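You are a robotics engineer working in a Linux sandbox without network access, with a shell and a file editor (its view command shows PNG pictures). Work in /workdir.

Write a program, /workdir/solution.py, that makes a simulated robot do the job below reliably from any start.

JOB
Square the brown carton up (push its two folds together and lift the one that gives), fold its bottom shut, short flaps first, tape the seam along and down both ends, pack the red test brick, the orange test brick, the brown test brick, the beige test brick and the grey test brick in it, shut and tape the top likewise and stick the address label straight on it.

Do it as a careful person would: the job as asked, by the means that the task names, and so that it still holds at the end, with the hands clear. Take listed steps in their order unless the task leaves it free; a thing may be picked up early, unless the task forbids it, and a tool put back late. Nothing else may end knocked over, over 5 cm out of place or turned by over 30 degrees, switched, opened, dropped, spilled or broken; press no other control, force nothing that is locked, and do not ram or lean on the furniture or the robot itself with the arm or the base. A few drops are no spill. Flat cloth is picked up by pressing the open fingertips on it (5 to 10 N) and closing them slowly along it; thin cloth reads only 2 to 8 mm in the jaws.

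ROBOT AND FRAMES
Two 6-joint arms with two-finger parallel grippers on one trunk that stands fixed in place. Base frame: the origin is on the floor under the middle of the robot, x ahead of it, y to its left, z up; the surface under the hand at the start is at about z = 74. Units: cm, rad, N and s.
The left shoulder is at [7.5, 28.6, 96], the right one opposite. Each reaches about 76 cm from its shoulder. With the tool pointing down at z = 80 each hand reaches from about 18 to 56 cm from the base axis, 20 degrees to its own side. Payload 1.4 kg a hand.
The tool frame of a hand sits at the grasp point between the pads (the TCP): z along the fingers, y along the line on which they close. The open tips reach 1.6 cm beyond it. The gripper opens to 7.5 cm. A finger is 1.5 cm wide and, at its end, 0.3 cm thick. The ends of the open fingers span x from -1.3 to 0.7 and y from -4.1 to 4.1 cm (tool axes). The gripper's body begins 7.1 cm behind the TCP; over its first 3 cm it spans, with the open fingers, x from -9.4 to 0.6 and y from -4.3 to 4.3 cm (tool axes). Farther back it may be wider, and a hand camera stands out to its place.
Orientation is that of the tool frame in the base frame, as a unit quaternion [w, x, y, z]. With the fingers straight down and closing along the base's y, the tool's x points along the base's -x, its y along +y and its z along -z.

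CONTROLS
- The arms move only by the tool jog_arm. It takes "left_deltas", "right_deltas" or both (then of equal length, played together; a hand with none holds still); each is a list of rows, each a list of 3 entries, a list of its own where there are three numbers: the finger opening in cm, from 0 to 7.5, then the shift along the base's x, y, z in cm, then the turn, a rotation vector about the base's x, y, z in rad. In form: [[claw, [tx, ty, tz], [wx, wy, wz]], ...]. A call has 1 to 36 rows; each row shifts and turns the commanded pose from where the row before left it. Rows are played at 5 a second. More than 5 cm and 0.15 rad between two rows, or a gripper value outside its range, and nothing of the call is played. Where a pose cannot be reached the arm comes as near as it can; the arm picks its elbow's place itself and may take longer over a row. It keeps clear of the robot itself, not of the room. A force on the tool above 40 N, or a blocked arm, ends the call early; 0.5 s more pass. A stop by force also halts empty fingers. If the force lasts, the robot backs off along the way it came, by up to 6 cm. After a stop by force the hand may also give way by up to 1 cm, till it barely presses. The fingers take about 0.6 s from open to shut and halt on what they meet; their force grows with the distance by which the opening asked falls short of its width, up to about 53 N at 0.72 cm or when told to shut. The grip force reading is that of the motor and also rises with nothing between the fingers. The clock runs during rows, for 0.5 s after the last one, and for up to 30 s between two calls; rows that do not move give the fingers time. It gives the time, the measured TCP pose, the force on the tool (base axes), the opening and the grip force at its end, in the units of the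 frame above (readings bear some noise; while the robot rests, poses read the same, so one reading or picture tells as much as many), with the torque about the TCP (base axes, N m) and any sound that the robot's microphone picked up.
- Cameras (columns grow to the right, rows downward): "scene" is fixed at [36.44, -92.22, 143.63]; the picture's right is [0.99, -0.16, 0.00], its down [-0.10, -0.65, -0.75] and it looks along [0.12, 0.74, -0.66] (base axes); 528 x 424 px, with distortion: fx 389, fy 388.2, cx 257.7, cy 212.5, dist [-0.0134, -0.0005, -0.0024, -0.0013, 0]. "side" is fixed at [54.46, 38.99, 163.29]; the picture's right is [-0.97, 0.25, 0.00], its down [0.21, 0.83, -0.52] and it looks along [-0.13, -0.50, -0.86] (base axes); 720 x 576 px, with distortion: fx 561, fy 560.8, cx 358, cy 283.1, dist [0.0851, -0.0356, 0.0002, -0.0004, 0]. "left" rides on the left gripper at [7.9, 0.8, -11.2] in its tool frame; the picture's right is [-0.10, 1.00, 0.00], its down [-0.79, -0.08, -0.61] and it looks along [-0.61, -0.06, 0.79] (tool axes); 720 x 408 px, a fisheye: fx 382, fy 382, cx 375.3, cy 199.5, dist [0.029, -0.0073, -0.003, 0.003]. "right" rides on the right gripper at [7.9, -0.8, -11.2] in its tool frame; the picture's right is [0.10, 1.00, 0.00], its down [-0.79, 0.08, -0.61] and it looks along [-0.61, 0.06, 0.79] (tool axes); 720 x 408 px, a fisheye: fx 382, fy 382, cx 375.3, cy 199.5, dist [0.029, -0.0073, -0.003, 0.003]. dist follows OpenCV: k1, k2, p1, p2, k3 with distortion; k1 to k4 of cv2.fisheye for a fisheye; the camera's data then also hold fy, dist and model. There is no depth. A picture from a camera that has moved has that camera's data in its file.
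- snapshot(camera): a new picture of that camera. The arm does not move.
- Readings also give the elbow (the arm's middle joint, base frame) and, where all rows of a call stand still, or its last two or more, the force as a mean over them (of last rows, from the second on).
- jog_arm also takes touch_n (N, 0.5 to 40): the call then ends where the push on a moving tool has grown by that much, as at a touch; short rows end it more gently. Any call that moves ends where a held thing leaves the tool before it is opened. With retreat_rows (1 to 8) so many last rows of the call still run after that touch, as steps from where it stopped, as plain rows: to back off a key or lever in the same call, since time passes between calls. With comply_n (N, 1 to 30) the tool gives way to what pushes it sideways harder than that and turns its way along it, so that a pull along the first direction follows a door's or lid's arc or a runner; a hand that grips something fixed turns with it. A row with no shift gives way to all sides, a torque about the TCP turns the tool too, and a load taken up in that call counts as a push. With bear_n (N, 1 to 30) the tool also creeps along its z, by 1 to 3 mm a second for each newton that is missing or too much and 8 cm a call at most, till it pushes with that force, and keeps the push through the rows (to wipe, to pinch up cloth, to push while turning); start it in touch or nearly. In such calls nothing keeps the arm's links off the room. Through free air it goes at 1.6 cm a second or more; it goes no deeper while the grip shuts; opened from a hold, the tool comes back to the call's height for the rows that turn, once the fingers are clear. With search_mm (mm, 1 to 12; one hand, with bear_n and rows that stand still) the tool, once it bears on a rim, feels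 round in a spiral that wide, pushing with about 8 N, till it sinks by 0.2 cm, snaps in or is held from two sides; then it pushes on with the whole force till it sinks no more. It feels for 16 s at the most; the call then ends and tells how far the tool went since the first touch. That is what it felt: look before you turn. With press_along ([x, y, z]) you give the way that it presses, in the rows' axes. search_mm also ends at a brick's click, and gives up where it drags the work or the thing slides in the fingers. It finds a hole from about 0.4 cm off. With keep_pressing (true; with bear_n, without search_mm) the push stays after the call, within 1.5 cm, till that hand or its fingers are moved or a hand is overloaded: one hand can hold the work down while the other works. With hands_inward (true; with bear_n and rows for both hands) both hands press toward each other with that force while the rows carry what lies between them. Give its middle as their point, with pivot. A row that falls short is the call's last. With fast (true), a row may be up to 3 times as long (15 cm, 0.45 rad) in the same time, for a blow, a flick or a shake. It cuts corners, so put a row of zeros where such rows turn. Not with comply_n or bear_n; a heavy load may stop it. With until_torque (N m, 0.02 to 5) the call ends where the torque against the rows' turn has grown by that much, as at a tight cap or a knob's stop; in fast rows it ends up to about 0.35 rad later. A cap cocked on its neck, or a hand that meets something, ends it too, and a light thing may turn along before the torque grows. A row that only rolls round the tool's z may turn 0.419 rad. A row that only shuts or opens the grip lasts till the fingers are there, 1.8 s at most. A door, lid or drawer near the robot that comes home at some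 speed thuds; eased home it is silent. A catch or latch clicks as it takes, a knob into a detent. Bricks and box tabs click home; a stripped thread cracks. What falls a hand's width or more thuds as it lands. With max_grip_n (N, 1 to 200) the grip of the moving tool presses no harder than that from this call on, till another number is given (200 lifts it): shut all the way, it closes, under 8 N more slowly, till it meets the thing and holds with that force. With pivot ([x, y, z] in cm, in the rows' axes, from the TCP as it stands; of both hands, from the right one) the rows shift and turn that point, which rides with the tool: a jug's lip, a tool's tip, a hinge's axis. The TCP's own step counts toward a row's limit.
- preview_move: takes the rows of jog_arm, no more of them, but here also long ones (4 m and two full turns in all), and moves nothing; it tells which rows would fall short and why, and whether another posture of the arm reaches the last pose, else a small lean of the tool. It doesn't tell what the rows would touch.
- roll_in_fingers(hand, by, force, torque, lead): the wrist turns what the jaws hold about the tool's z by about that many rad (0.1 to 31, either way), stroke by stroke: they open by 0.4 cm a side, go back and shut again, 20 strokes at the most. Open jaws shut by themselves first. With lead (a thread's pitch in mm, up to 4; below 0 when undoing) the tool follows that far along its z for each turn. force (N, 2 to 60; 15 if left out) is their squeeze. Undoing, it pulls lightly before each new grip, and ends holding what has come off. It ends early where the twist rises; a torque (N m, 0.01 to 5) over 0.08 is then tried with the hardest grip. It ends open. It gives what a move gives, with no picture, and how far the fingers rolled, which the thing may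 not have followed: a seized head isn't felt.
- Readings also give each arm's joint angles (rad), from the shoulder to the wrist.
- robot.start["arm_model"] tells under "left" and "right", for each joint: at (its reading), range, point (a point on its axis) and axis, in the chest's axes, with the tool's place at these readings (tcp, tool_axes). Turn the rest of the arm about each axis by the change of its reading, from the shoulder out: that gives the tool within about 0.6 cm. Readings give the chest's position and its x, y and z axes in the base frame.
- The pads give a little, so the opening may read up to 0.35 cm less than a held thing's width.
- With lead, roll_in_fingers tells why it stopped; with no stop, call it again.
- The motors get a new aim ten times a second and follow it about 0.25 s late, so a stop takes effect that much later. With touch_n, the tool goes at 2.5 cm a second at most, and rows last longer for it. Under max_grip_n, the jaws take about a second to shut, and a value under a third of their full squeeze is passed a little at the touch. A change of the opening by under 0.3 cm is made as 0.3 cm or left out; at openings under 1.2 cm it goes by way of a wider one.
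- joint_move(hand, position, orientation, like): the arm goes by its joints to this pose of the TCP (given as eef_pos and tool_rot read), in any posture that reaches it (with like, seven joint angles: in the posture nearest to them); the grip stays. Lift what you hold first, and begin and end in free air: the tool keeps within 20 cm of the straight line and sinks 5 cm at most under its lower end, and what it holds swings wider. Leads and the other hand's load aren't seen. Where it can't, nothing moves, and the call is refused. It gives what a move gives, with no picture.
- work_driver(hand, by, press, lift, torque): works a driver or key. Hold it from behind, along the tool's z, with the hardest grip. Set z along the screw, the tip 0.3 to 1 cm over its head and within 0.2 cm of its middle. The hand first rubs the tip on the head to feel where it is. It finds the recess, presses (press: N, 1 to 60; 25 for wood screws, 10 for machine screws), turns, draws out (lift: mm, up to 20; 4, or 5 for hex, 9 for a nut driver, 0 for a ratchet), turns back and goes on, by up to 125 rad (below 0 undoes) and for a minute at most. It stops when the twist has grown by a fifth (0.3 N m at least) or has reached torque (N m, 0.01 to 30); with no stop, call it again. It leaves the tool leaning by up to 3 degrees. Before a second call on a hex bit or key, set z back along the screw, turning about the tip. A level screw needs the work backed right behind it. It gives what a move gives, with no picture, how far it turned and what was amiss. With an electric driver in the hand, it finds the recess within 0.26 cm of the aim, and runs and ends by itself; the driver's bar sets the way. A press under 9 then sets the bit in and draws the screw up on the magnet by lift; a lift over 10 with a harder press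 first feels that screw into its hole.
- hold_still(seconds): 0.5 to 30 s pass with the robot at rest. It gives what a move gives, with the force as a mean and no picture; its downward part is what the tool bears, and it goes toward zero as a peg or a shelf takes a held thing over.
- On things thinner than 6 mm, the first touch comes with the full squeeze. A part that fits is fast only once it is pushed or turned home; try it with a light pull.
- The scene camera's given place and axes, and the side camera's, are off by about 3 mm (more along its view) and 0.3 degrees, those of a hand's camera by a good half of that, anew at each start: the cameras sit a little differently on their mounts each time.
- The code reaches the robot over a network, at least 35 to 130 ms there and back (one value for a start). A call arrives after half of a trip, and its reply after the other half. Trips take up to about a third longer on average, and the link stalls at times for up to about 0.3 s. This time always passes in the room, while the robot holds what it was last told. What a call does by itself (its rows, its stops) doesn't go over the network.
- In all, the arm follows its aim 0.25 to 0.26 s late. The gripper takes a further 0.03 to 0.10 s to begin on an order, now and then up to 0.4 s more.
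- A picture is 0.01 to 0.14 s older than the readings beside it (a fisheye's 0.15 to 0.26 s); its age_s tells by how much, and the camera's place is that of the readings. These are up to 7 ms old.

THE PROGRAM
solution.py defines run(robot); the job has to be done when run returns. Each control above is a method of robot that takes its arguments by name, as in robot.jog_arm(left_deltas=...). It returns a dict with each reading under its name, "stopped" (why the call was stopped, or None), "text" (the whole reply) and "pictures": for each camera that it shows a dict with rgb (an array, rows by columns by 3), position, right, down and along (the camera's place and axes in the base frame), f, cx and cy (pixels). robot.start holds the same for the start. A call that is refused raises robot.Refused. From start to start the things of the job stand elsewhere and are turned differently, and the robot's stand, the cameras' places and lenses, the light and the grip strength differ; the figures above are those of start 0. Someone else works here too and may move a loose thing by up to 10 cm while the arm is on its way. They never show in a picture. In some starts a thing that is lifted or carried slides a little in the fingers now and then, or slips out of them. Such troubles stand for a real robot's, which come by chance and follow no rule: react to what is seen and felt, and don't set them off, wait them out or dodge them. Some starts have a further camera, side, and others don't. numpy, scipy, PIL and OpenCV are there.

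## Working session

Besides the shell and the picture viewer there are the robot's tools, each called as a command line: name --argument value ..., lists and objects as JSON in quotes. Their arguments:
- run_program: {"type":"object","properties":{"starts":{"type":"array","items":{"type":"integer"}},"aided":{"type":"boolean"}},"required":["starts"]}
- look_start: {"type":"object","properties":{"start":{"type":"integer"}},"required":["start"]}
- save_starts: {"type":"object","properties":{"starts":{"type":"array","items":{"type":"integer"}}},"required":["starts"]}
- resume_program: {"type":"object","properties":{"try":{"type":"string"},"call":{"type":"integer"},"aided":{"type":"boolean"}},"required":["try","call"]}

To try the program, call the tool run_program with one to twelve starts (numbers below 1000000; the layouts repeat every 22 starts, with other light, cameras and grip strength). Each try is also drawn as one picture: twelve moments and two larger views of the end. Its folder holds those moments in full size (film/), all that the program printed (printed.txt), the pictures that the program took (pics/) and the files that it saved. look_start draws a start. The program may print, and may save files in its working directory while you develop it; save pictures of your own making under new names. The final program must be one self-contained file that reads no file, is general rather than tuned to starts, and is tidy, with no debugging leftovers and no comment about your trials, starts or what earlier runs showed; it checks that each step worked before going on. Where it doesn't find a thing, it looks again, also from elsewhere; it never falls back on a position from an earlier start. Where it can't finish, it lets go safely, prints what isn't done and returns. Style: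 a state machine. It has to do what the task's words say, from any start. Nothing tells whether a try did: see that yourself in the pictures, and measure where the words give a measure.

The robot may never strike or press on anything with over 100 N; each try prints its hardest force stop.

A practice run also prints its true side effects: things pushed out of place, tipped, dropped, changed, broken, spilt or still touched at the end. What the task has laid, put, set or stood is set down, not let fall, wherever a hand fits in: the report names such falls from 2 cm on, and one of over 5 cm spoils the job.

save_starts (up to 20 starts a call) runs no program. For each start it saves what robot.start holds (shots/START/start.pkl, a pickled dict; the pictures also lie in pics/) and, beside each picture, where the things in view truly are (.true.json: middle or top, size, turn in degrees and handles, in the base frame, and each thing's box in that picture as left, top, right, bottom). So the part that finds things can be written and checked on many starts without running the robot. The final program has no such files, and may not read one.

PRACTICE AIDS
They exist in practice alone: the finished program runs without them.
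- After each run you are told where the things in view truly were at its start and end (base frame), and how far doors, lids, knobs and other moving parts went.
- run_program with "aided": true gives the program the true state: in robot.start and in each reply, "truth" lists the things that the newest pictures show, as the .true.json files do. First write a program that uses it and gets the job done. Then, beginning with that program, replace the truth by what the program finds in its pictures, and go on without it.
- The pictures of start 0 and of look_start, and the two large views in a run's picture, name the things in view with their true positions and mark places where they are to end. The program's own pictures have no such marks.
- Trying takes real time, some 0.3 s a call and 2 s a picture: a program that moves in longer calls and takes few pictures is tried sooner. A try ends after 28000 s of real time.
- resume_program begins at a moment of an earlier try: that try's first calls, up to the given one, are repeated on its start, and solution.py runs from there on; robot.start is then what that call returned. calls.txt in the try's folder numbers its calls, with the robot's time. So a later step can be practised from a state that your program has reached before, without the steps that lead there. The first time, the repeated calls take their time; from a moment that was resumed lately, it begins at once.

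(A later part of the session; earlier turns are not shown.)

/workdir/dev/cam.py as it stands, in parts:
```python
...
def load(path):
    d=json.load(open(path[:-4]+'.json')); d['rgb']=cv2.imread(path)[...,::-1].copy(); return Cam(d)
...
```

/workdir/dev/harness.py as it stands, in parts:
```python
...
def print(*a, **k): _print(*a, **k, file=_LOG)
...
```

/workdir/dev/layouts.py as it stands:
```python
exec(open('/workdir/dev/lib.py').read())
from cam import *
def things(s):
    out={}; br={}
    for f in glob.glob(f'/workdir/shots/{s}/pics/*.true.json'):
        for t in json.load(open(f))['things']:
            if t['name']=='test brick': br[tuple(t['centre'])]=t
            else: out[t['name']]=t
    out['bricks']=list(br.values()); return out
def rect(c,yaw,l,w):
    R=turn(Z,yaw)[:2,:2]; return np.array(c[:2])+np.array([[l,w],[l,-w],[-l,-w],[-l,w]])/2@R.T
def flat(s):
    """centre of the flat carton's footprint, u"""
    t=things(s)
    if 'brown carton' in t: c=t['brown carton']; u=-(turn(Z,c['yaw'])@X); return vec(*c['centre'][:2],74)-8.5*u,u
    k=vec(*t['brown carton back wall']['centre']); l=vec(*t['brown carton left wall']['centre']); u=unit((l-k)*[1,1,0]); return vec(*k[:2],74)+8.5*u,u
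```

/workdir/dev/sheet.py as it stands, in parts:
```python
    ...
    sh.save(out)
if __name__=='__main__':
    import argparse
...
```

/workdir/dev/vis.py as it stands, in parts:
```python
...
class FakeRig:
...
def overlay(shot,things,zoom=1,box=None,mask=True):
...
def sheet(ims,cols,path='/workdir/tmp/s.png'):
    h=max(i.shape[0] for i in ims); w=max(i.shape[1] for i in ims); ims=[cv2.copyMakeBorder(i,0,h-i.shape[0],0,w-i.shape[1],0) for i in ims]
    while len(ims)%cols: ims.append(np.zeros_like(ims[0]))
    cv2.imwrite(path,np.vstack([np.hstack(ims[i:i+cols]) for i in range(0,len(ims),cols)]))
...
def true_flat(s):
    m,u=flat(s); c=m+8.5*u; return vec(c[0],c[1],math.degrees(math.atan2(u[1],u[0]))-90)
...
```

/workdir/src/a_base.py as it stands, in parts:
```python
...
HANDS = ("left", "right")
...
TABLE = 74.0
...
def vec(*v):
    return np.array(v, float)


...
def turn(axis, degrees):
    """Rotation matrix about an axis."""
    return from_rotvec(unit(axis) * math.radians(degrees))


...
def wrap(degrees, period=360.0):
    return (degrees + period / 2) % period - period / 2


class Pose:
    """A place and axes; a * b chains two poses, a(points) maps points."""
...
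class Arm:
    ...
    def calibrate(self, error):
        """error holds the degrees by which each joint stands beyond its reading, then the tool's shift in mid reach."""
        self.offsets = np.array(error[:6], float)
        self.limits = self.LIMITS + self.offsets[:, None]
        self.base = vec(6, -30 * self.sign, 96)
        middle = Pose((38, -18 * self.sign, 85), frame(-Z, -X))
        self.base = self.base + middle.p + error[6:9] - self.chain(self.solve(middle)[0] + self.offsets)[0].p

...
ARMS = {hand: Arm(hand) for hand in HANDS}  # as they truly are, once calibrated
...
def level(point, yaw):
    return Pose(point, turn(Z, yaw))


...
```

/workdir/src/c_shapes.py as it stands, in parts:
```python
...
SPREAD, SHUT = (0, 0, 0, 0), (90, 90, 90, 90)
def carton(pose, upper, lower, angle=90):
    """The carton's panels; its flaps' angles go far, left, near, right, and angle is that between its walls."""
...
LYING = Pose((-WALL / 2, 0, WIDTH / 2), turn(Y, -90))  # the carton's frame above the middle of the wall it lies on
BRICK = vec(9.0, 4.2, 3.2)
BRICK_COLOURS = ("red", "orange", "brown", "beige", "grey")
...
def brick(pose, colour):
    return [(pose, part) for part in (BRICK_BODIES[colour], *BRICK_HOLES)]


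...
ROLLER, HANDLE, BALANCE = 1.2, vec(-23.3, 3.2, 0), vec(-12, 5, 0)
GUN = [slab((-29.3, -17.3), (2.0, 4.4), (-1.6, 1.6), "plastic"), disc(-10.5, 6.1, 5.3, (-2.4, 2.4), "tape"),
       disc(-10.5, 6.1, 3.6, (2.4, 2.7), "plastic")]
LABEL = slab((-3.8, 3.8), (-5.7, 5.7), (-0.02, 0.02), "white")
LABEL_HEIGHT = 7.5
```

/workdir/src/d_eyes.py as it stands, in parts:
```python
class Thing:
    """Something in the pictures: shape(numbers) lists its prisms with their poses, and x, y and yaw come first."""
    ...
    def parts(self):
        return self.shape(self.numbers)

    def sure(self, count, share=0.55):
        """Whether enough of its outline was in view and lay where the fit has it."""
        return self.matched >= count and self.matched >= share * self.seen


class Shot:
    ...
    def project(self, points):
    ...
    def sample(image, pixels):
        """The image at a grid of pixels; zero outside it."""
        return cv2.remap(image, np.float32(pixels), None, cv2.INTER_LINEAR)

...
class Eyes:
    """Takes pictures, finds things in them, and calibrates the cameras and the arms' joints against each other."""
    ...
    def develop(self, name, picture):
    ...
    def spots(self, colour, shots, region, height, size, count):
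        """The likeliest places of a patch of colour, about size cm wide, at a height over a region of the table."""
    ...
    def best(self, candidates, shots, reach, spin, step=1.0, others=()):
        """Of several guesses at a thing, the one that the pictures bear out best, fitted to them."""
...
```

run_program --starts '[46,50,51,56,60,49,55]' --aided true

```text
start 46: the program ran to its end; ended at 28 s after 21 calls; force stops 0; side effects: none; picture: runs/052_start46/film.png
truly, at the start (base frame, cm): brown carton middle [39.5, -18.5, 74.2], turned -87.0 degrees; test brick middle [43.3, 2.9, 75.6], turned 3.0 degrees; brown carton inside top [35.0, -18.7, 82.8], turned -87.0 degrees; test brick middle [38.9, 29.4, 75.6], turned -157.0 degrees; test brick middle [34.8, 11.8, 75.6], turned 168.0 degrees; test brick middle [41.8, 20.4, 75.6], turned -12.0 degrees; test brick middle [48.8, 12.8, 75.6], turned -180.0 degrees; address label middle [60.8, 5.7, 81.5], turned -71.0 degrees; brown carton left bottom flap middle [30.3, -15.5, 74.9], turned to 0.0 degrees (shut 90.0, open 0.0); brown carton left wall middle [39.3, -15.0, 74.9], turned to 2.0 degrees (shut 90.0, open 0.0); brown carton front bottom flap middle [30.1, -19.0, 74.2], turned to 0.0 degrees (shut 90.0, open 0.0); brown carton left top flap middle [48.3, -14.4, 74.9], turned to 0.0 degrees (shut 90.0, open 0.0); brown carton front top flap middle [48.9, -17.9, 74.2], turned to 0.0 degrees (shut 90.0, open 0.0); brown carton back bottom flap middle [31.1, -36.0, 75.2], turned to 0.0 degrees (shut 90.0, open 0.0); brown carton back wall middle [40.5, -35.4, 75.2], turned to 178.0 degrees (shut 90.0, open 0.0); brown carton right bottom flap middle [31.7, -39.4,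 74.5], turned to -0.0 degrees (shut 90.0, open 0.0)
truly, at the end (base frame, cm): brown carton middle [39.5, -18.5, 74.2], turned -87.0 degrees; test brick middle [43.3, 2.9, 75.6], turned 3.0 degrees; brown carton inside top [35.0, -18.7, 82.8], turned -87.0 degrees; test brick middle [38.9, 29.4, 75.6], turned -157.0 degrees; test brick middle [34.8, 11.8, 75.6], turned 168.0 degrees; test brick middle [41.8, 20.4, 75.6], turned -12.0 degrees; test brick middle [48.8, 12.8, 75.6], turned -180.0 degrees; address label middle [60.8, 5.7, 81.5], turned -71.0 degrees; brown carton back bottom flap middle [31.1, -36.0, 75.2], turned to 0.0 degrees (shut 90.0, open 0.0); brown carton right bottom flap middle [31.7, -39.4, 74.5], turned to -0.0 degrees (shut 90.0, open 0.0); brown carton back wall middle [40.5, -35.4, 75.2], turned to 178.0 degrees (shut 90.0, open 0.0); brown carton right wall middle [40.7, -39.0, 74.5], turned to 2.0 degrees (shut 90.0, open 0.0); label feeder middle [63.2, 6.5, 77.7], turned -71.0 degrees; brown carton front bottom flap middle [30.1, -19.0, 74.2], turned to 0.0 degrees (shut 90.0, open 0.0); brown carton left bottom flap middle [30.3, -15.5, 74.9], turned to 0.0 degrees (shut 90.0, open 0.0); brown carton back top flap middle [49.8, -34.9, 75.2], turned to 0.0 degrees (shut 90.0, open 0.0)
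truly, parts that move: brown carton left bottom flap turns from 90 (shut) to 0 (open) degrees: 0 at the start, 0 to 0 on the way, 0 at the end; brown carton left wall turns from 90 (shut) to 0 (open) degrees: 2 at the start, 2 to 2 on the way, 2 at the end; brown carton front bottom flap turns from 90 (shut) to 0 (open) degrees: 0 at the start, 0 to 0 on the way, 0 at the end; brown carton left top flap turns from 90 (shut) to 0 (open) degrees: 0 at the start, 0 to 0 on the way, 0 at the end; brown carton front top flap turns from 90 (shut) to 0 (open) degrees: 0 at the start, 0 to 0 on the way, 0 at the end; brown carton back bottom flap turns from 90 (shut) to 0 (open) degrees: 0 at the start, 0 to 0 on the way, 0 at the end; brown carton back wall turns from 90 (shut) to 0 (open) degrees: 178 at the start, 178 to 178 on the way, 178 at the end; brown carton right bottom flap turns from 90 (shut) to 0 (open) degrees: -0 at the start, -0 to -0 on the way, -0 at the end

start 50: the program ran to its end; ended at 27 s after 21 calls; force stops 0; side effects: none; picture: runs/052_start50/film.png
truly, at the start (base frame, cm): brown carton middle [52.3, -22.7, 74.2], turned -92.0 degrees; test brick middle [41.3, -2.2, 75.6], turned -140.0 degrees; brown carton inside top [47.9, -22.5, 82.8], turned -92.0 degrees; test brick middle [41.0, 9.8, 75.6], turned -5.0 degrees; test brick middle [53.4, -2.2, 75.6], turned -77.0 degrees; test brick middle [43.0, 22.2, 75.6], turned 148.0 degrees; test brick middle [60.3, 18.6, 75.6], turned 35.0 degrees; address label middle [68.9, -0.4, 81.5], turned -51.0 degrees; brown carton left bottom flap middle [43.5, -18.9, 74.9], turned to 0.0 degrees (shut 90.0, open 0.0); brown carton front bottom flap middle [43.0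, -22.4, 74.2], turned to 0.0 degrees (shut 90.0, open 0.0); brown carton left wall middle [52.4, -19.2, 74.9], turned to 2.0 degrees (shut 90.0, open 0.0); brown carton back bottom flap middle [42.4, -39.4, 75.2], turned to 0.0 degrees (shut 90.0, open 0.0); brown carton left top flap middle [61.4, -19.4, 74.9], turned to 0.0 degrees (shut 90.0, open 0.0); brown carton right bottom flap middle [42.7, -42.9, 74.5], turned to -0.0 degrees (shut 90.0, open 0.0); brown carton front top flap middle [61.7, -22.9, 74.2], turned to 0.0 degrees (shut 90.0, open 0.0); brown carton back wall middle [51.8, -39.6, 75.2], turned to 178.0 degrees (shut 90.0, open 0.0)
truly, at the end (base frame, cm): brown carton middle [52.3, -22.7, 74.2], turned -92.0 degrees; test brick middle [41.3, -2.2, 75.6], turned -140.0 degrees; brown carton inside top [47.9, -22.5, 82.8], turned -92.0 degrees; test brick middle [41.0, 9.8, 75.6], turned -5.0 degrees; test brick middle [53.4, -2.2, 75.6], turned -77.0 degrees; test brick middle [43.0, 22.2, 75.6], turned 148.0 degrees; test brick middle [60.3, 18.6, 75.6], turned 35.0 degrees; address label middle [68.9, -0.4, 81.5], turned -51.0 degrees; brown carton back bottom flap middle [42.4, -39.4, 75.2], turned to 0.0 degrees (shut 90.0, open 0.0); brown carton right bottom flap middle [42.7, -42.9, 74.5], turned to -0.0 degrees (shut 90.0, open 0.0); brown carton front bottom flap middle [43.0, -22.4, 74.2], turned to 0.0 degrees (shut 90.0, open 0.0); brown carton left bottom flap middle [43.5, -18.9, 74.9], turned to 0.0 degrees (shut 90.0, open 0.0); brown carton back wall middle [51.8, -39.6, 75.2], turned to 178.0 degrees (shut 90.0, open 0.0); brown carton right wall middle [51.7, -43.2, 74.5], turned to 2.0 degrees (shut 90.0, open 0.0); brown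 carton left wall middle [52.4, -19.2, 74.9], turned to 2.0 degrees (shut 90.0, open 0.0); label feeder middle [70.9, 1.2, 77.7], turned -51.0 degrees
truly, parts that move: brown carton left bottom flap turns from 90 (shut) to 0 (open) degrees: 0 at the start, 0 to 0 on the way, 0 at the end; brown carton front bottom flap turns from 90 (shut) to 0 (open) degrees: 0 at the start, 0 to 0 on the way, 0 at the end; brown carton left wall turns from 90 (shut) to 0 (open) degrees: 2 at the start, 2 to 2 on the way, 2 at the end; brown carton back bottom flap turns from 90 (shut) to 0 (open) degrees: 0 at the start, 0 to 0 on the way, 0 at the end; brown carton left top flap turns from 90 (shut) to 0 (open) degrees: 0 at the start, 0 to 0 on the way, 0 at the end; brown carton right bottom flap turns from 90 (shut) to 0 (open) degrees: -0 at the start, -0 to -0 on the way, -0 at the end; brown carton front top flap turns from 90 (shut) to 0 (open) degrees: 0 at the start, 0 to 0 on the way, 0 at the end; brown carton back wall turns from 90 (shut) to 0 (open) degrees: 178 at the start, 178 to 178 on the way, 178 at the end

start 51: the program ran to its end; ended at 28 s after 21 calls; force stops 0; side effects: none; picture: runs/052_start51/film.png
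truly, at the start (base frame, cm): brown carton middle [50.1, -11.3, 74.2], turned -84.0 degrees; test brick middle [37.3, 8.3, 75.6], turned 18.0 degrees; brown carton inside top [45.6, -11.8, 82.8], turned -84.0 degrees; test brick middle [45.7, 29.0, 75.6], turned 140.0 degrees; test brick middle [50.3, 7.1, 75.6], turned -167.0 degrees; test brick middle [34.4, 20.8, 75.6], turned -51.0 degrees; test brick middle [60.7, 28.6, 75.6], turned -28.0 degrees; address label middle [62.4, 12.2, 81.5], turned -108.0 degrees; brown carton left bottom flap middle [40.8, -8.7, 74.9], turned to 0.0 degrees (shut 90.0, open 0.0); brown carton front bottom flap middle [40.7, -12.3, 74.2], turned to 0.0 degrees (shut 90.0, open 0.0); brown carton left wall middle [49.7, -7.8, 74.9], turned to 2.0 degrees (shut 90.0, open 0.0); brown carton back bottom flap middle [42.4, -29.2, 75.2], turned to 0.0 degrees (shut 90.0, open 0.0); brown carton back wall middle [51.7, -28.3, 75.2], turned to 178.0 degrees (shut 90.0, open 0.0); brown carton left top flap middle [58.7, -7.0, 74.9], turned to 0.0 degrees (shut 90.0, open 0.0); brown carton front top flap middle [59.4, -10.4, 74.2], turned to 0.0 degrees (shut 90.0, open 0.0); label feeder middle [64.9, 11.4, 77.7], turned -108.0 degrees
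truly, at the end (base frame, cm): brown carton middle [50.1, -11.3, 74.2], turned -84.0 degrees; test brick middle [37.3, 8.3, 75.6], turned 18.0 degrees; brown carton inside top [45.6, -11.8, 82.8], turned -84.0 degrees; test brick middle [45.7, 29.0, 75.6], turned 140.0 degrees; test brick middle [50.3, 7.1, 75.6], turned -167.0 degrees; test brick middle [34.4, 20.8, 75.6], turned -51.0 degrees; test brick middle [60.7, 28.6, 75.6], turned -28.0 degrees; address label middle [62.4, 12.2, 81.5], turned -108.0 degrees; brown carton back bottom flap middle [42.4, -29.2, 75.2], turned to 0.0 degrees (shut 90.0, open 0.0); brown carton right bottom flap middle [43.1, -32.6, 74.5], turned to -0.0 degrees (shut 90.0, open 0.0); brown carton left bottom flap middle [40.8, -8.7, 74.9], turned to 0.0 degrees (shut 90.0, open 0.0); brown carton left wall middle [49.7, -7.8, 74.9], turned to 2.0 degrees (shut 90.0, open 0.0); label feeder middle [64.9, 11.4, 77.7], turned -108.0 degrees; brown carton front bottom flap middle [40.7, -12.3, 74.2], turned to 0.0 degrees (shut 90.0, open 0.0); brown carton back wall middle [51.7, -28.3, 75.2], turned to 178.0 degrees (shut 90.0, open 0.0); brown carton left top flap middle [58.7, -7.0, 74.9], turned to 0.0 degrees (shut 90.0, open 0.0)
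truly, parts that move: brown carton left bottom flap turns from 90 (shut) to 0 (open) degrees: 0 at the start, 0 to 0 on the way, 0 at the end; brown carton front bottom flap turns from 90 (shut) to 0 (open) degrees: 0 at the start, 0 to 0 on the way, 0 at the end; brown carton left wall turns from 90 (shut) to 0 (open) degrees: 2 at the start, 2 to 2 on the way, 2 at the end; brown carton back bottom flap turns from 90 (shut) to 0 (open) degrees: 0 at the start, 0 to 0 on the way, 0 at the end; brown carton back wall turns from 90 (shut) to 0 (open) degrees: 178 at the start, 178 to 178 on the way, 178 at the end; brown carton left top flap turns from 90 (shut) to 0 (open) degrees: 0 at the start, 0 to 0 on the way, 0 at the end; brown carton front top flap turns from 90 (shut) to 0 (open) degrees: 0 at the start, 0 to 0 on the way, 0 at the end; brown carton back top flap turns from 90 (shut) to 0 (open) degrees: 0 at the start, 0 to 0 on the way, 0 at the end

start 56: the program ran to its end; ended at 27 s after 21 calls; force stops 0; side effects: none; picture: runs/052_start56/film.png
truly, at the start (base frame, cm): brown carton middle [38.6, -24.0, 74.2], turned -88.0 degrees; test brick middle [29.4, -2.6, 75.6], turned -62.0 degrees; brown carton inside top [34.2, -24.1, 82.8], turned -88.0 degrees; test brick middle [34.2, 10.6, 75.6], turned -2.0 degrees; test brick middle [44.6, -2.1, 75.6], turned -71.0 degrees; test brick middle [32.3, 25.1, 75.6], turned -158.0 degrees; test brick middle [54.1, 16.8, 75.6], turned -42.0 degrees; address label middle [54.8, 2.5, 81.5], turned -83.0 degrees; brown carton left bottom flap middle [29.5, -20.7, 74.9], turned to 0.0 degrees (shut 90.0, open 0.0); brown carton front bottom flap middle [29.2, -24.3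, 74.2], turned to 0.0 degrees (shut 90.0, open 0.0); brown carton left wall middle [38.5, -20.4, 74.9], turned to 2.0 degrees (shut 90.0, open 0.0); brown carton left top flap middle [47.5, -20.1, 74.9], turned to 0.0 degrees (shut 90.0, open 0.0); brown carton front top flap middle [48.0, -23.6, 74.2], turned to 0.0 degrees (shut 90.0, open 0.0); brown carton back bottom flap middle [29.8, -41.3, 75.2], turned to 0.0 degrees (shut 90.0, open 0.0); label feeder middle [57.4, 2.8, 77.7], turned -83.0 degrees; brown carton back wall middle [39.2, -40.9, 75.2], turned to 178.0 degrees (shut 90.0, open 0.0)
truly, at the end (base frame, cm): brown carton middle [38.6, -24.0, 74.2], turned -88.0 degrees; test brick middle [29.4, -2.6, 75.6], turned -62.0 degrees; brown carton inside top [34.2, -24.1, 82.8], turned -88.0 degrees; test brick middle [34.2, 10.6, 75.6], turned -2.0 degrees; test brick middle [44.6, -2.1, 75.6], turned -71.0 degrees; test brick middle [32.3, 25.1, 75.6], turned -158.0 degrees; test brick middle [54.1, 16.8, 75.6], turned -42.0 degrees; address label middle [54.8, 2.5, 81.5], turned -83.0 degrees; brown carton back bottom flap middle [29.8, -41.3, 75.2], turned to 0.0 degrees (shut 90.0, open 0.0); brown carton right bottom flap middle [30.3, -44.7, 74.5], turned to -0.0 degrees (shut 90.0, open 0.0); brown carton back wall middle [39.2, -40.9, 75.2], turned to 178.0 degrees (shut 90.0, open 0.0); brown carton front bottom flap middle [29.2, -24.3, 74.2], turned to 0.0 degrees (shut 90.0, open 0.0); brown carton right wall middle [39.3, -44.5, 74.5], turned to 2.0 degrees (shut 90.0, open 0.0); brown carton left bottom flap middle [29.5, -20.7, 74.9], turned to 0.0 degrees (shut 90.0, open 0.0); label feeder middle [57.4, 2.8, 77.7], turned -83.0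 degrees; brown carton left wall middle [38.5, -20.4, 74.9], turned to 2.0 degrees (shut 90.0, open 0.0)
truly, parts that move: brown carton left bottom flap turns from 90 (shut) to 0 (open) degrees: 0 at the start, 0 to 0 on the way, 0 at the end; brown carton front bottom flap turns from 90 (shut) to 0 (open) degrees: 0 at the start, 0 to 0 on the way, 0 at the end; brown carton left wall turns from 90 (shut) to 0 (open) degrees: 2 at the start, 2 to 2 on the way, 2 at the end; brown carton left top flap turns from 90 (shut) to 0 (open) degrees: 0 at the start, 0 to 0 on the way, 0 at the end; brown carton front top flap turns from 90 (shut) to 0 (open) degrees: 0 at the start, 0 to 0 on the way, 0 at the end; brown carton back bottom flap turns from 90 (shut) to 0 (open) degrees: 0 at the start, 0 to 0 on the way, 0 at the end; brown carton back wall turns from 90 (shut) to 0 (open) degrees: 178 at the start, 178 to 178 on the way, 178 at the end; brown carton right bottom flap turns from 90 (shut) to 0 (open) degrees: -0 at the start, -0 to -0 on the way, -0 at the end

start 60: the program ran to its end; ended at 26 s after 21 calls; force stops 0; side effects: none; picture: runs/052_start60/film.png
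truly, at the start (base frame, cm): brown carton middle [45.1, -23.4, 74.2], turned -77.0 degrees; test brick middle [37.1, 27.7, 75.6], turned -15.0 degrees; brown carton inside top [40.7, -24.4, 82.8], turned -77.0 degrees; test brick middle [40.3, 5.7, 75.6], turned -17.0 degrees; test brick middle [28.6, -3.7, 75.6], turned 31.0 degrees; test brick middle [34.7, 14.3, 75.6], turned -9.0 degrees; test brick middle [47.9, 17.0, 75.6], turned -171.0 degrees; address label middle [54.4, 1.0, 81.5], turned -111.0 degrees; brown carton left bottom flap middle [35.5, -22.0, 74.9], turned to 0.0 degrees (shut 90.0, open 0.0); brown carton front bottom flap middle [36.0, -25.5, 74.2], turned to 0.0 degrees (shut 90.0, open 0.0); brown carton left wall middle [44.3, -19.9, 74.9], turned to 2.0 degrees (shut 90.0, open 0.0); label feeder middle [56.8, 0.0, 77.7], turned -111.0 degrees; brown carton left top flap middle [53.0, -17.9, 74.9], turned to 0.0 degrees (shut 90.0, open 0.0); brown carton front top flap middle [54.2, -21.2, 74.2], turned to 0.0 degrees (shut 90.0, open 0.0); brown carton back bottom flap middle [39.9, -42.1, 75.2], turned to 0.0 degrees (shut 90.0, open 0.0); brown carton back wall middle [49.0, -39.9, 75.2], turned to 178.0 degrees (shut 90.0, open 0.0)
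truly, at the end (base frame, cm): brown carton middle [45.1, -23.4, 74.2], turned -77.0 degrees; test brick middle [37.1, 27.7, 75.6], turned -15.0 degrees; brown carton inside top [40.7, -24.4, 82.8], turned -77.0 degrees; test brick middle [40.3, 5.7, 75.6], turned -17.0 degrees; test brick middle [28.6, -3.7, 75.6], turned 31.0 degrees; test brick middle [34.7, 14.3, 75.6], turned -9.0 degrees; test brick middle [47.9, 17.0, 75.6], turned -171.0 degrees; address label middle [54.4, 1.0, 81.5], turned -111.0 degrees; brown carton back bottom flap middle [39.9, -42.1, 75.2], turned to 0.0 degrees (shut 90.0, open 0.0); label feeder middle [56.8, 0.0, 77.7], turned -111.0 degrees; brown carton front bottom flap middle [36.0, -25.5, 74.2], turned to 0.0 degrees (shut 90.0, open 0.0); brown carton right bottom flap middle [41.1, -45.4, 74.5], turned to -0.0 degrees (shut 90.0, open 0.0); brown carton left bottom flap middle [35.5, -22.0, 74.9], turned to 0.0 degrees (shut 90.0, open 0.0); brown carton back wall middle [49.0, -39.9, 75.2], turned to 178.0 degrees (shut 90.0, open 0.0); brown carton right wall middle [49.8, -43.3, 74.5], turned to 2.0 degrees (shut 90.0, open 0.0); brown carton left wall middle [44.3, -19.9, 74.9], turned to 2.0 degrees (shut 90.0, open 0.0)
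truly, parts that move: brown carton left bottom flap turns from 90 (shut) to 0 (open) degrees: 0 at the start, 0 to 0 on the way, 0 at the end; brown carton front bottom flap turns from 90 (shut) to 0 (open) degrees: 0 at the start, 0 to 0 on the way, 0 at the end; brown carton left wall turns from 90 (shut) to 0 (open) degrees: 2 at the start, 2 to 2 on the way, 2 at the end; brown carton left top flap turns from 90 (shut) to 0 (open) degrees: 0 at the start, 0 to 0 on the way, 0 at the end; brown carton front top flap turns from 90 (shut) to 0 (open) degrees: 0 at the start, 0 to 0 on the way, 0 at the end; brown carton back bottom flap turns from 90 (shut) to 0 (open) degrees: 0 at the start, 0 to 0 on the way, 0 at the end; brown carton back wall turns from 90 (shut) to 0 (open) degrees: 178 at the start, 178 to 178 on the way, 178 at the end; brown carton right bottom flap turns from 90 (shut) to 0 (open) degrees: -0 at the start, -0 to -0 on the way, -0 at the end

start 49: the program ran to its end; ended at 28 s after 21 calls; force stops 0; side effects: none; picture: runs/052_start49/film.png
truly, at the start (base frame, cm): test brick middle [41.5, 0.0, 75.6], turned 161.0 degrees; brown carton inside top [47.5, -26.5, 82.8], turned -90.0 degrees; test brick middle [62.4, 11.6, 75.6], turned 161.0 degrees; test brick middle [46.0, -10.4, 75.6], turned 5.0 degrees; test brick middle [50.2, 13.1, 75.6], turned 167.0 degrees; test brick middle [55.0, -6.0, 75.6], turned -97.0 degrees; address label middle [63.5, -2.0, 81.5], turned -90.0 degrees; brown carton left bottom flap middle [43.0, -23.0, 74.9], turned to 0.0 degrees (shut 90.0, open 0.0); brown carton front bottom flap middle [42.6, -26.5, 74.2], turned to 0.0 degrees (shut 90.0, open 0.0); brown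 carton left wall middle [52.0, -23.0, 74.9], turned to 2.0 degrees (shut 90.0, open 0.0); brown carton back bottom flap middle [42.6, -43.5, 75.2], turned to 0.0 degrees (shut 90.0, open 0.0); brown carton left top flap middle [61.0, -23.0, 74.9], turned to 0.0 degrees (shut 90.0, open 0.0); brown carton front top flap middle [61.4, -26.5, 74.2], turned to 0.0 degrees (shut 90.0, open 0.0); brown carton right bottom flap middle [43.0, -47.0, 74.5], turned to -0.0 degrees (shut 90.0, open 0.0); brown carton back wall middle [52.0, -43.5, 75.2], turned to 178.0 degrees (shut 90.0, open 0.0); brown carton right wall middle [52.0, -47.0, 74.5], turned to 2.0 degrees (shut 90.0, open 0.0)
truly, at the end (base frame, cm): test brick middle [41.5, 0.0, 75.6], turned 161.0 degrees; brown carton inside top [47.5, -26.5, 82.8], turned -90.0 degrees; test brick middle [62.4, 11.6, 75.6], turned 161.0 degrees; test brick middle [46.0, -10.4, 75.6], turned 5.0 degrees; test brick middle [50.2, 13.1, 75.6], turned 167.0 degrees; test brick middle [55.0, -6.0, 75.6], turned -97.0 degrees; address label middle [63.5, -2.0, 81.5], turned -90.0 degrees; brown carton back bottom flap middle [42.6, -43.5, 75.2], turned to 0.0 degrees (shut 90.0, open 0.0); brown carton front bottom flap middle [42.6, -26.5, 74.2], turned to 0.0 degrees (shut 90.0, open 0.0); brown carton right bottom flap middle [43.0, -47.0, 74.5], turned to -0.0 degrees (shut 90.0, open 0.0); brown carton left bottom flap middle [43.0, -23.0, 74.9], turned to 0.0 degrees (shut 90.0, open 0.0); brown carton back wall middle [52.0, -43.5, 75.2], turned to 178.0 degrees (shut 90.0, open 0.0); brown carton right wall middle [52.0, -47.0, 74.5], turned to 2.0 degrees (shut 90.0, open 0.0); label feeder middle [66.1, -2.0,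 77.7], turned -90.0 degrees; brown carton left wall middle [52.0, -23.0, 74.9], turned to 2.0 degrees (shut 90.0, open 0.0); brown carton back top flap middle [61.4, -43.5, 75.2], turned to 0.0 degrees (shut 90.0, open 0.0)
truly, parts that move: brown carton left bottom flap turns from 90 (shut) to 0 (open) degrees: 0 at the start, 0 to 0 on the way, 0 at the end; brown carton front bottom flap turns from 90 (shut) to 0 (open) degrees: 0 at the start, 0 to 0 on the way, 0 at the end; brown carton left wall turns from 90 (shut) to 0 (open) degrees: 2 at the start, 2 to 2 on the way, 2 at the end; brown carton back bottom flap turns from 90 (shut) to 0 (open) degrees: 0 at the start, 0 to 0 on the way, 0 at the end; brown carton left top flap turns from 90 (shut) to 0 (open) degrees: 0 at the start, 0 to 0 on the way, 0 at the end; brown carton front top flap turns from 90 (shut) to 0 (open) degrees: 0 at the start, 0 to 0 on the way, 0 at the end; brown carton right bottom flap turns from 90 (shut) to 0 (open) degrees: -0 at the start, -0 to -0 on the way, -0 at the end; brown carton back wall turns from 90 (shut) to 0 (open) degrees: 178 at the start, 178 to 178 on the way, 178 at the end

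start 55: the program ran to its end; ended at 26 s after 21 calls; force stops 0; side effects: none; picture: runs/052_start55/film.png
truly, at the start (base frame, cm): brown carton middle [47.4, -17.1, 74.2], turned -80.0 degrees; test brick middle [46.4, 7.7, 75.6], turned 102.0 degrees; brown carton inside top [43.0, -17.9, 82.8], turned -80.0 degrees; test brick middle [45.8, 18.8, 75.6], turned 178.0 degrees; test brick middle [55.9, 9.1, 75.6], turned 150.0 degrees; test brick middle [49.6, 29.9, 75.6], turned 28.0 degrees; test brick middle [68.9, 20.2, 75.6], turned 49.0 degrees; address label middle [70.9, 5.6, 81.5], turned -115.0 degrees; brown carton left bottom flap middle [37.9, -15.2, 74.9], turned to 0.0 degrees (shut 90.0, open 0.0); brown carton front bottom flap middle [38.1, -18.7, 74.2], turned to 0.0 degrees (shut 90.0, open 0.0); brown carton left wall middle [46.8, -13.7, 74.9], turned to 2.0 degrees (shut 90.0, open 0.0); brown carton back bottom flap middle [41.0, -35.4, 75.2], turned to 0.0 degrees (shut 90.0, open 0.0); brown carton left top flap middle [55.7, -12.2, 74.9], turned to 0.0 degrees (shut 90.0, open 0.0); brown carton front top flap middle [56.6, -15.6, 74.2], turned to 0.0 degrees (shut 90.0, open 0.0); brown carton back wall middle [50.2, -33.9, 75.2], turned to 178.0 degrees (shut 90.0, open 0.0); brown carton right bottom flap middle [41.9, -38.8, 74.5], turned to -0.0 degrees (shut 90.0, open 0.0)
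truly, at the end (base frame, cm): brown carton middle [47.4, -17.1, 74.2], turned -80.0 degrees; test brick middle [46.4, 7.7, 75.6], turned 102.0 degrees; brown carton inside top [43.0, -17.9, 82.8], turned -80.0 degrees; test brick middle [45.8, 18.8, 75.6], turned 178.0 degrees; test brick middle [55.9, 9.1, 75.6], turned 150.0 degrees; test brick middle [49.6, 29.9, 75.6], turned 28.0 degrees; test brick middle [68.9, 20.2, 75.6], turned 49.0 degrees; address label middle [70.9, 5.6, 81.5], turned -115.0 degrees; brown carton back bottom flap middle [41.0, -35.4, 75.2], turned to 0.0 degrees (shut 90.0, open 0.0); brown carton right bottom flap middle [41.9, -38.8, 74.5], turned to -0.0 degrees (shut 90.0, open 0.0); brown carton front bottom flap middle [38.1, -18.7, 74.2], turned to 0.0 degrees (shut 90.0, open 0.0); brown carton back wall middle [50.2, -33.9, 75.2], turned to 178.0 degrees (shut 90.0, open 0.0); brown carton left wall middle [46.8, -13.7, 74.9], turned to 2.0 degrees (shut 90.0, open 0.0); brown carton left bottom flap middle [37.9, -15.2, 74.9], turned to 0.0 degrees (shut 90.0, open 0.0); brown carton left top flap middle [55.7, -12.2, 74.9], turned to 0.0 degrees (shut 90.0, open 0.0); brown carton front top flap middle [56.6, -15.6, 74.2], turned to 0.0 degrees (shut 90.0, open 0.0)
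truly, parts that move: brown carton left bottom flap turns from 90 (shut) to 0 (open) degrees: 0 at the start, 0 to 0 on the way, 0 at the end; brown carton front bottom flap turns from 90 (shut) to 0 (open) degrees: 0 at the start, 0 to 0 on the way, 0 at the end; brown carton left wall turns from 90 (shut) to 0 (open) degrees: 2 at the start, 2 to 2 on the way, 2 at the end; brown carton back bottom flap turns from 90 (shut) to 0 (open) degrees: 0 at the start, 0 to 0 on the way, 0 at the end; brown carton left top flap turns from 90 (shut) to 0 (open) degrees: 0 at the start, 0 to 0 on the way, 0 at the end; brown carton front top flap turns from 90 (shut) to 0 (open) degrees: 0 at the start, 0 to 0 on the way, 0 at the end; brown carton back wall turns from 90 (shut) to 0 (open) degrees: 178 at the start, 178 to 178 on the way, 178 at the end; brown carton right bottom flap turns from 90 (shut) to 0 (open) degrees: -0 at the start, -0 to -0 on the way, -0 at the end
```

```bash
cd /workdir && cat >> src/c_shapes.py <<'E'


def gun_lying(x, y, yaw):
    """The gun on its side with the middle of its handle at a place on the table."""
    return Pose(vec(x, y, TABLE + 2.9) - turn(Z, yaw) @ HANDLE, turn(Z, yaw))


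def flat_shape(numbers):
    return carton(level((*numbers[:2], TABLE), numbers[2]) * LYING, SPREAD, SPREAD, 2)


def brick_shape(colour):
    return lambda numbers: brick(level((*numbers[:2], TABLE + BRICK[2] / 2), numbers[2]), colour)


def gun_shape(numbers):
    return [(gun_lying(*numbers), part) for part in GUN]


def label_shape(numbers):
    return [(level((*numbers[:2], TABLE + LABEL_HEIGHT), numbers[2]), LABEL)]
E
cat >> dev/vis.py <<'E'
def load_survey(s,run=52):
    data=pickle.load(open(glob.glob(f'/workdir/runs/{run:03d}_start{s}/survey.pkl')[0],'rb'))
    for a in ARMS.values(): a.calibrate(np.zeros(9))
    rig=FakeRig(None,None); rig.calibrate=lambda h,e: ARMS[h].calibrate(e)
    e=Eyes(FakeRobot,rig); shots=[]; truth={}
    for name,p,q,w,t in data:
        p['rgb']=cv2.imdecode(p['png'],1); rig.q,rig.w=q,w; shots.append(e.develop(name,p))
        for x in (t['things'] if isinstance(t,dict) else t or []): truth[(x['name'],tuple(x.get('centre',())))]=x
    return e,shots,list(truth.values())
E
cat > tmp/t2.py <<'E'
exec(open('/workdir/dev/vis.py').read())
e,shots,tr=load_survey(46)
print([(t['name'],t.get('centre'),t.get('handles'),t.get('yaw')) for t in tr if 'gun' in t['name']])
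sheet([cv2.resize(overlay(s,[]),(480,272)) for s in shots[4:16]],3)
E
python3 tmp/t2.py
```

```text
[('red tape gun', [53.3, -56.1, 76.9], [[44.2, -59.0, 76.9]], 7.0)]
```

View /workdir/tmp/s.png

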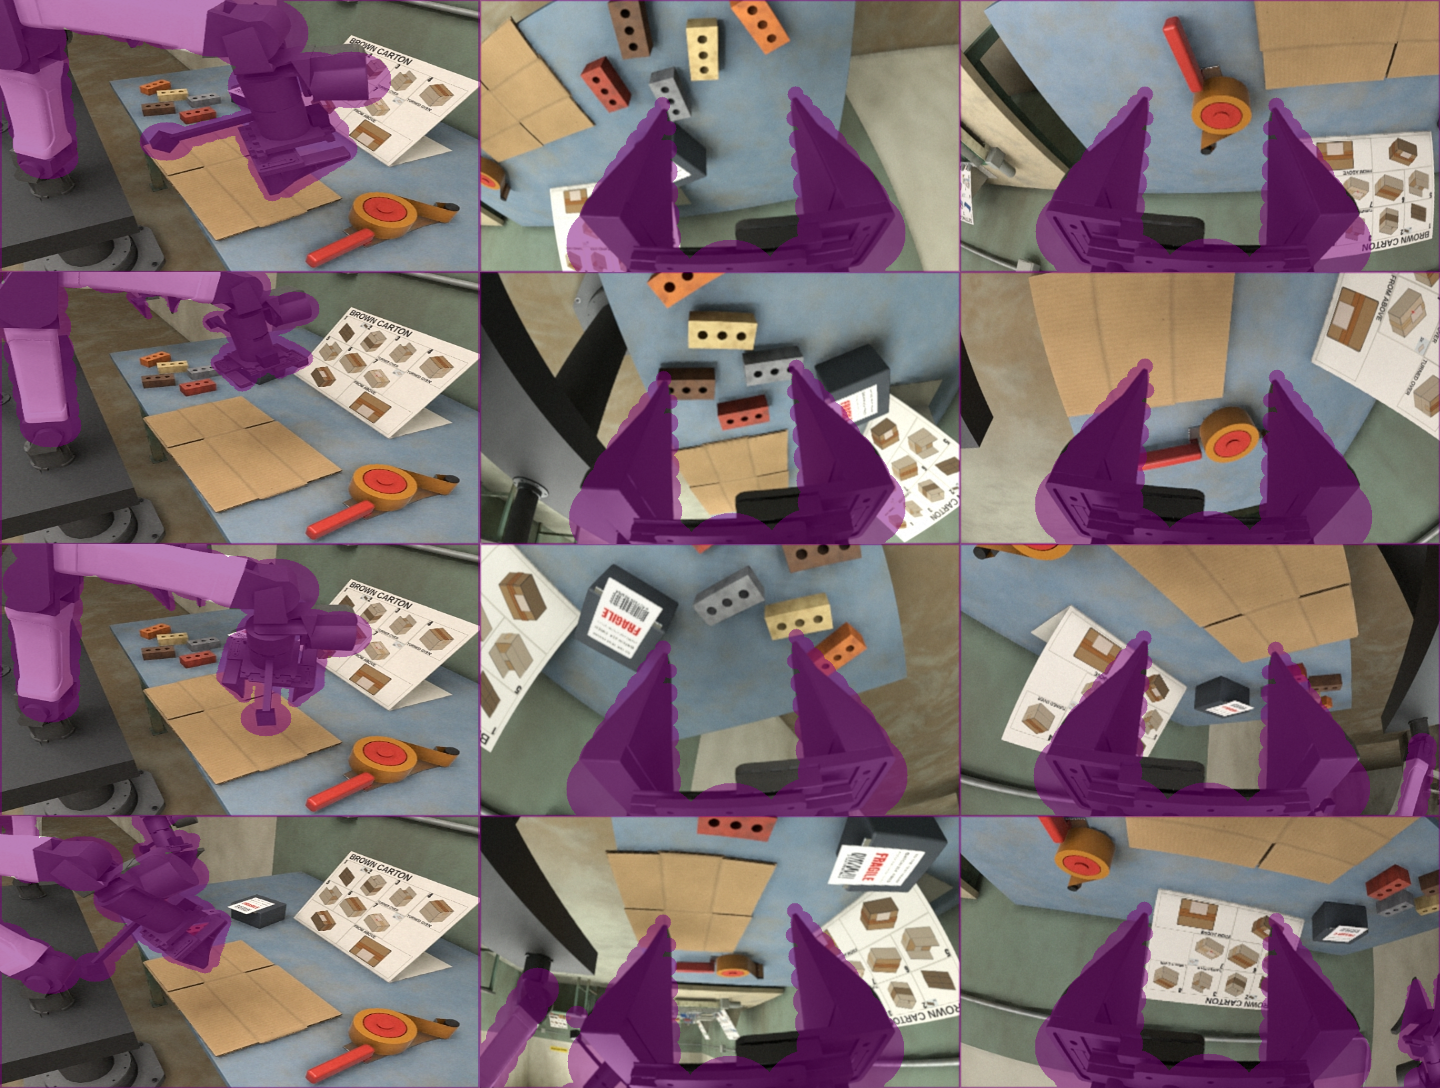

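```bash
cd /workdir && cat > tmp/t3.py <<'E'
exec(open('/workdir/dev/vis.py').read())
def err(t,p): return '%.2f/%.1f(%d/%d)'%(np.linalg.norm(t.numbers[:2]-p[:2]),wrap(t.numbers[2]-p[2],180),t.matched,t.seen)
def find_bricks(e,shots,found,others):
    for c in BRICK_COLOURS:
        if c not in found:
            t=e.best([Thing(brick_shape(c),(*p,0)) for p in e.spots(c,shots,(22,75,-25,50),76.5,4,3)],shots,3,90,.75,others)
            if t and t.sure(20*len(shots)**.5): found[c]=t
def find_gun(e,shots,others):
    return e.best([Thing(gun_shape,(*(p-turn(Z,a)[:2,:2]@(12.8,2.9)),a)) for p in e.spots('plastic',shots,(25,80,-90,-25),79.6,5,3) for a in (-30,30)],shots,3,30,.75,others)
def find_label(e,shots):
    return e.best([Thing(label_shape,(*p,90)) for p in e.spots('white',shots,(50,74,-12,32),81.5,6,4)],shots,3,45,.75)
if __name__=='__main__':
  for s in map(int,sys.argv[1:]):
    t0=time.time(); e,shots,tr=load_survey(s); shots=[x for x in shots if x.name!='side']; sc=[x for x in shots if x.name=='scene']
    tube=e.best([Thing(flat_shape,(45,-17,10))],sc[-2:],21,32,1.5); B={}; find_bricks(e,sc[:4],B,tube.parts())
    gun=find_gun(e,sc[-2:],tube.parts()); lab=find_label(e,sc[-2:]); t1=time.time()
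    tb=[(*t['centre'][:2],t['yaw']) for t in tr if t['name']=='test brick']; g=[t for t in tr if 'gun' in t['name']]; l=[t for t in tr if t['name']=='address label'][0]
    def rep():
        print(s,'tube',err(tube,true_flat(s%22)),'|',' '.join(c[:3]+err(t,np.array(min(tb,key=lambda p:np.linalg.norm(t.numbers[:2]-p[:2])))) for c,t in B.items()),'| gun',err(gun,vec(*g[0]['handles'][0][:2],g[0]['yaw'])) if g and gun else gun and gun.numbers,'label',lab and err(lab,vec(*l['centre'][:2],l['yaw'])))
    rep(); things=[tube,*B.values()]
    ok=e.calibrate(things,shots); t2=time.time(); rep()
    print('   ',ok,'t %.0f %.0f'%(t1-t0,t2-t1),'L',e.errors['left'][6:].round(1),'R',e.errors['right'][6:].round(1),'wob',np.abs([x.wobble for x in shots if x.name in HANDS]).max(0))
    if len(sys.argv)==2: sheet([cv2.resize(overlay(x,things+[gun,lab]),(720,408)) for x in [shots[k] for k in (4,5,7,8,10,12)]],2)
E
python3 tmp/t3.py 46
```

```text
46 tube 0.38/0.4(307/310) | red0.72/0.5(297/303) ora0.95/1.1(233/255) bro0.73/1.5(291/299) bei0.69/0.3(166/256) gre0.49/1.0(231/289) | gun 6.65/29.8(96/158) label 0.55/-0.7(48/51)Traceback (most recent call last):
  File "/workdir/tmp/t3.py", line 21, in <module>
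    ok=e.calibrate(things,shots); t2=time.time(); rep()
                                                  ~~~^^
  File "/workdir/tmp/t3.py", line 19, in rep
    print(s,'tube',err(tube,true_flat(s%22)),'|',' '.join(c[:3]+err(t,np.array(min(tb,key=lambda p:np.linalg.norm(t.numbers[:2]-p[:2])))) for c,t in B.items()),'| gun',err(gun,vec(*g[0]['handles'][0][:2],g[0]['yaw'])) if g and gun else gun and gun.numbers,'label',lab and err(lab,vec(*l['centre'][:2],l['yaw'])))
                            ~~~~~~~~~^^^^^^
  File "<string>", line 40, in true_flat
  File "<string>", line 14, in flat
TypeError: 'list' object is not callable
```

View /workdir/tmp/s.png

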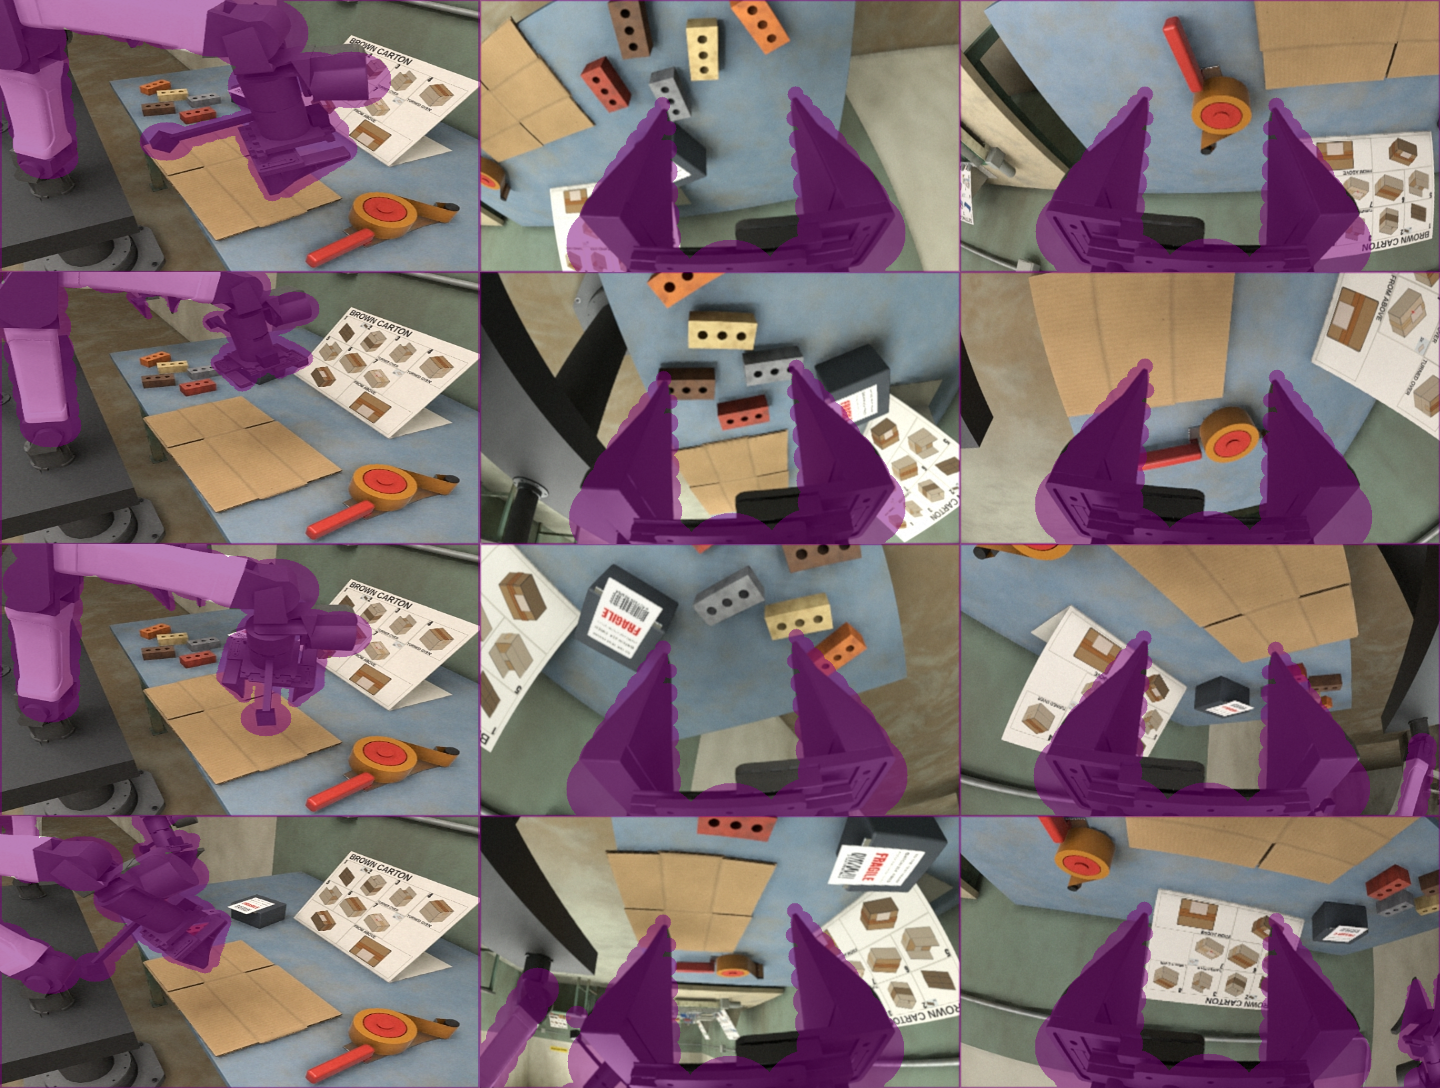

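```bash
cd /workdir && sed -i 's/things=\[tube/TH=[tube/; s/e.calibrate(things/e.calibrate(TH/; s/^    if len(sys.argv)==2.*$//' tmp/t3.py && cat >> tmp/t3.py <<'E'
    if len(sys.argv)==2:
        G=Thing(gun_shape,vec(*g[0]['handles'][0][:2],g[0]['yaw']))
        sheet([overlay(shots[10],[G],3,(325,285,528,424),False),overlay(shots[6],[G],2,(250,10,550,240),False)],2)
        for k in (10,6):
            x=shots[k]; P=gun_lying(*G.numbers)
            for n,p in (('handle',(-23.3,3.2,1.6)),('roll top',(-10.5,10.5,2.4)),('roll side',(-10.5,.8,0)),('hub',(-10.5,8,2.6))): print(n,x.sample(x.features,x.project(P(p))[None,None]).ravel())
E
python3 tmp/t3.py 46
```

```text
46 tube 0.38/0.4(307/310) | red0.72/0.5(297/303) ora0.95/1.1(233/255) bro0.73/1.5(291/299) bei0.69/0.3(166/256) gre0.49/1.0(231/289) | gun 6.65/29.8(96/158) label 0.55/-0.7(48/51)
46 tube 0.50/2.4(112/197) | red0.81/-3.0(79/121) ora1.10/-0.5(84/84) bro0.76/0.7(114/115) bei0.85/0.7(102/120) gre0.36/-0.0(113/128) | gun 6.65/29.8(96/158) label 0.55/-0.7(48/51)
    False t 3 6 L [-1.1  1.6  0.5  6.6  2.  -3.4 -0.9  1.5  0.1] R [ 1.3 -0.4 -0.3  0.7  1.2  0.9 -0.4  0.2  0.7] wob [0.73 1.29 1.15 0.81 2.46 2.42]
handle [0. 0. 0.]
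roll top [0. 0. 0.]
roll side [0. 0. 0.]
hub [0. 0. 0.]
handle [-0.24  1.14  0.22]
roll top [-0.12  0.5   0.9 ]
roll side [-0.25  0.34  0.32]
hub [-0.34  1.18  0.22]
```

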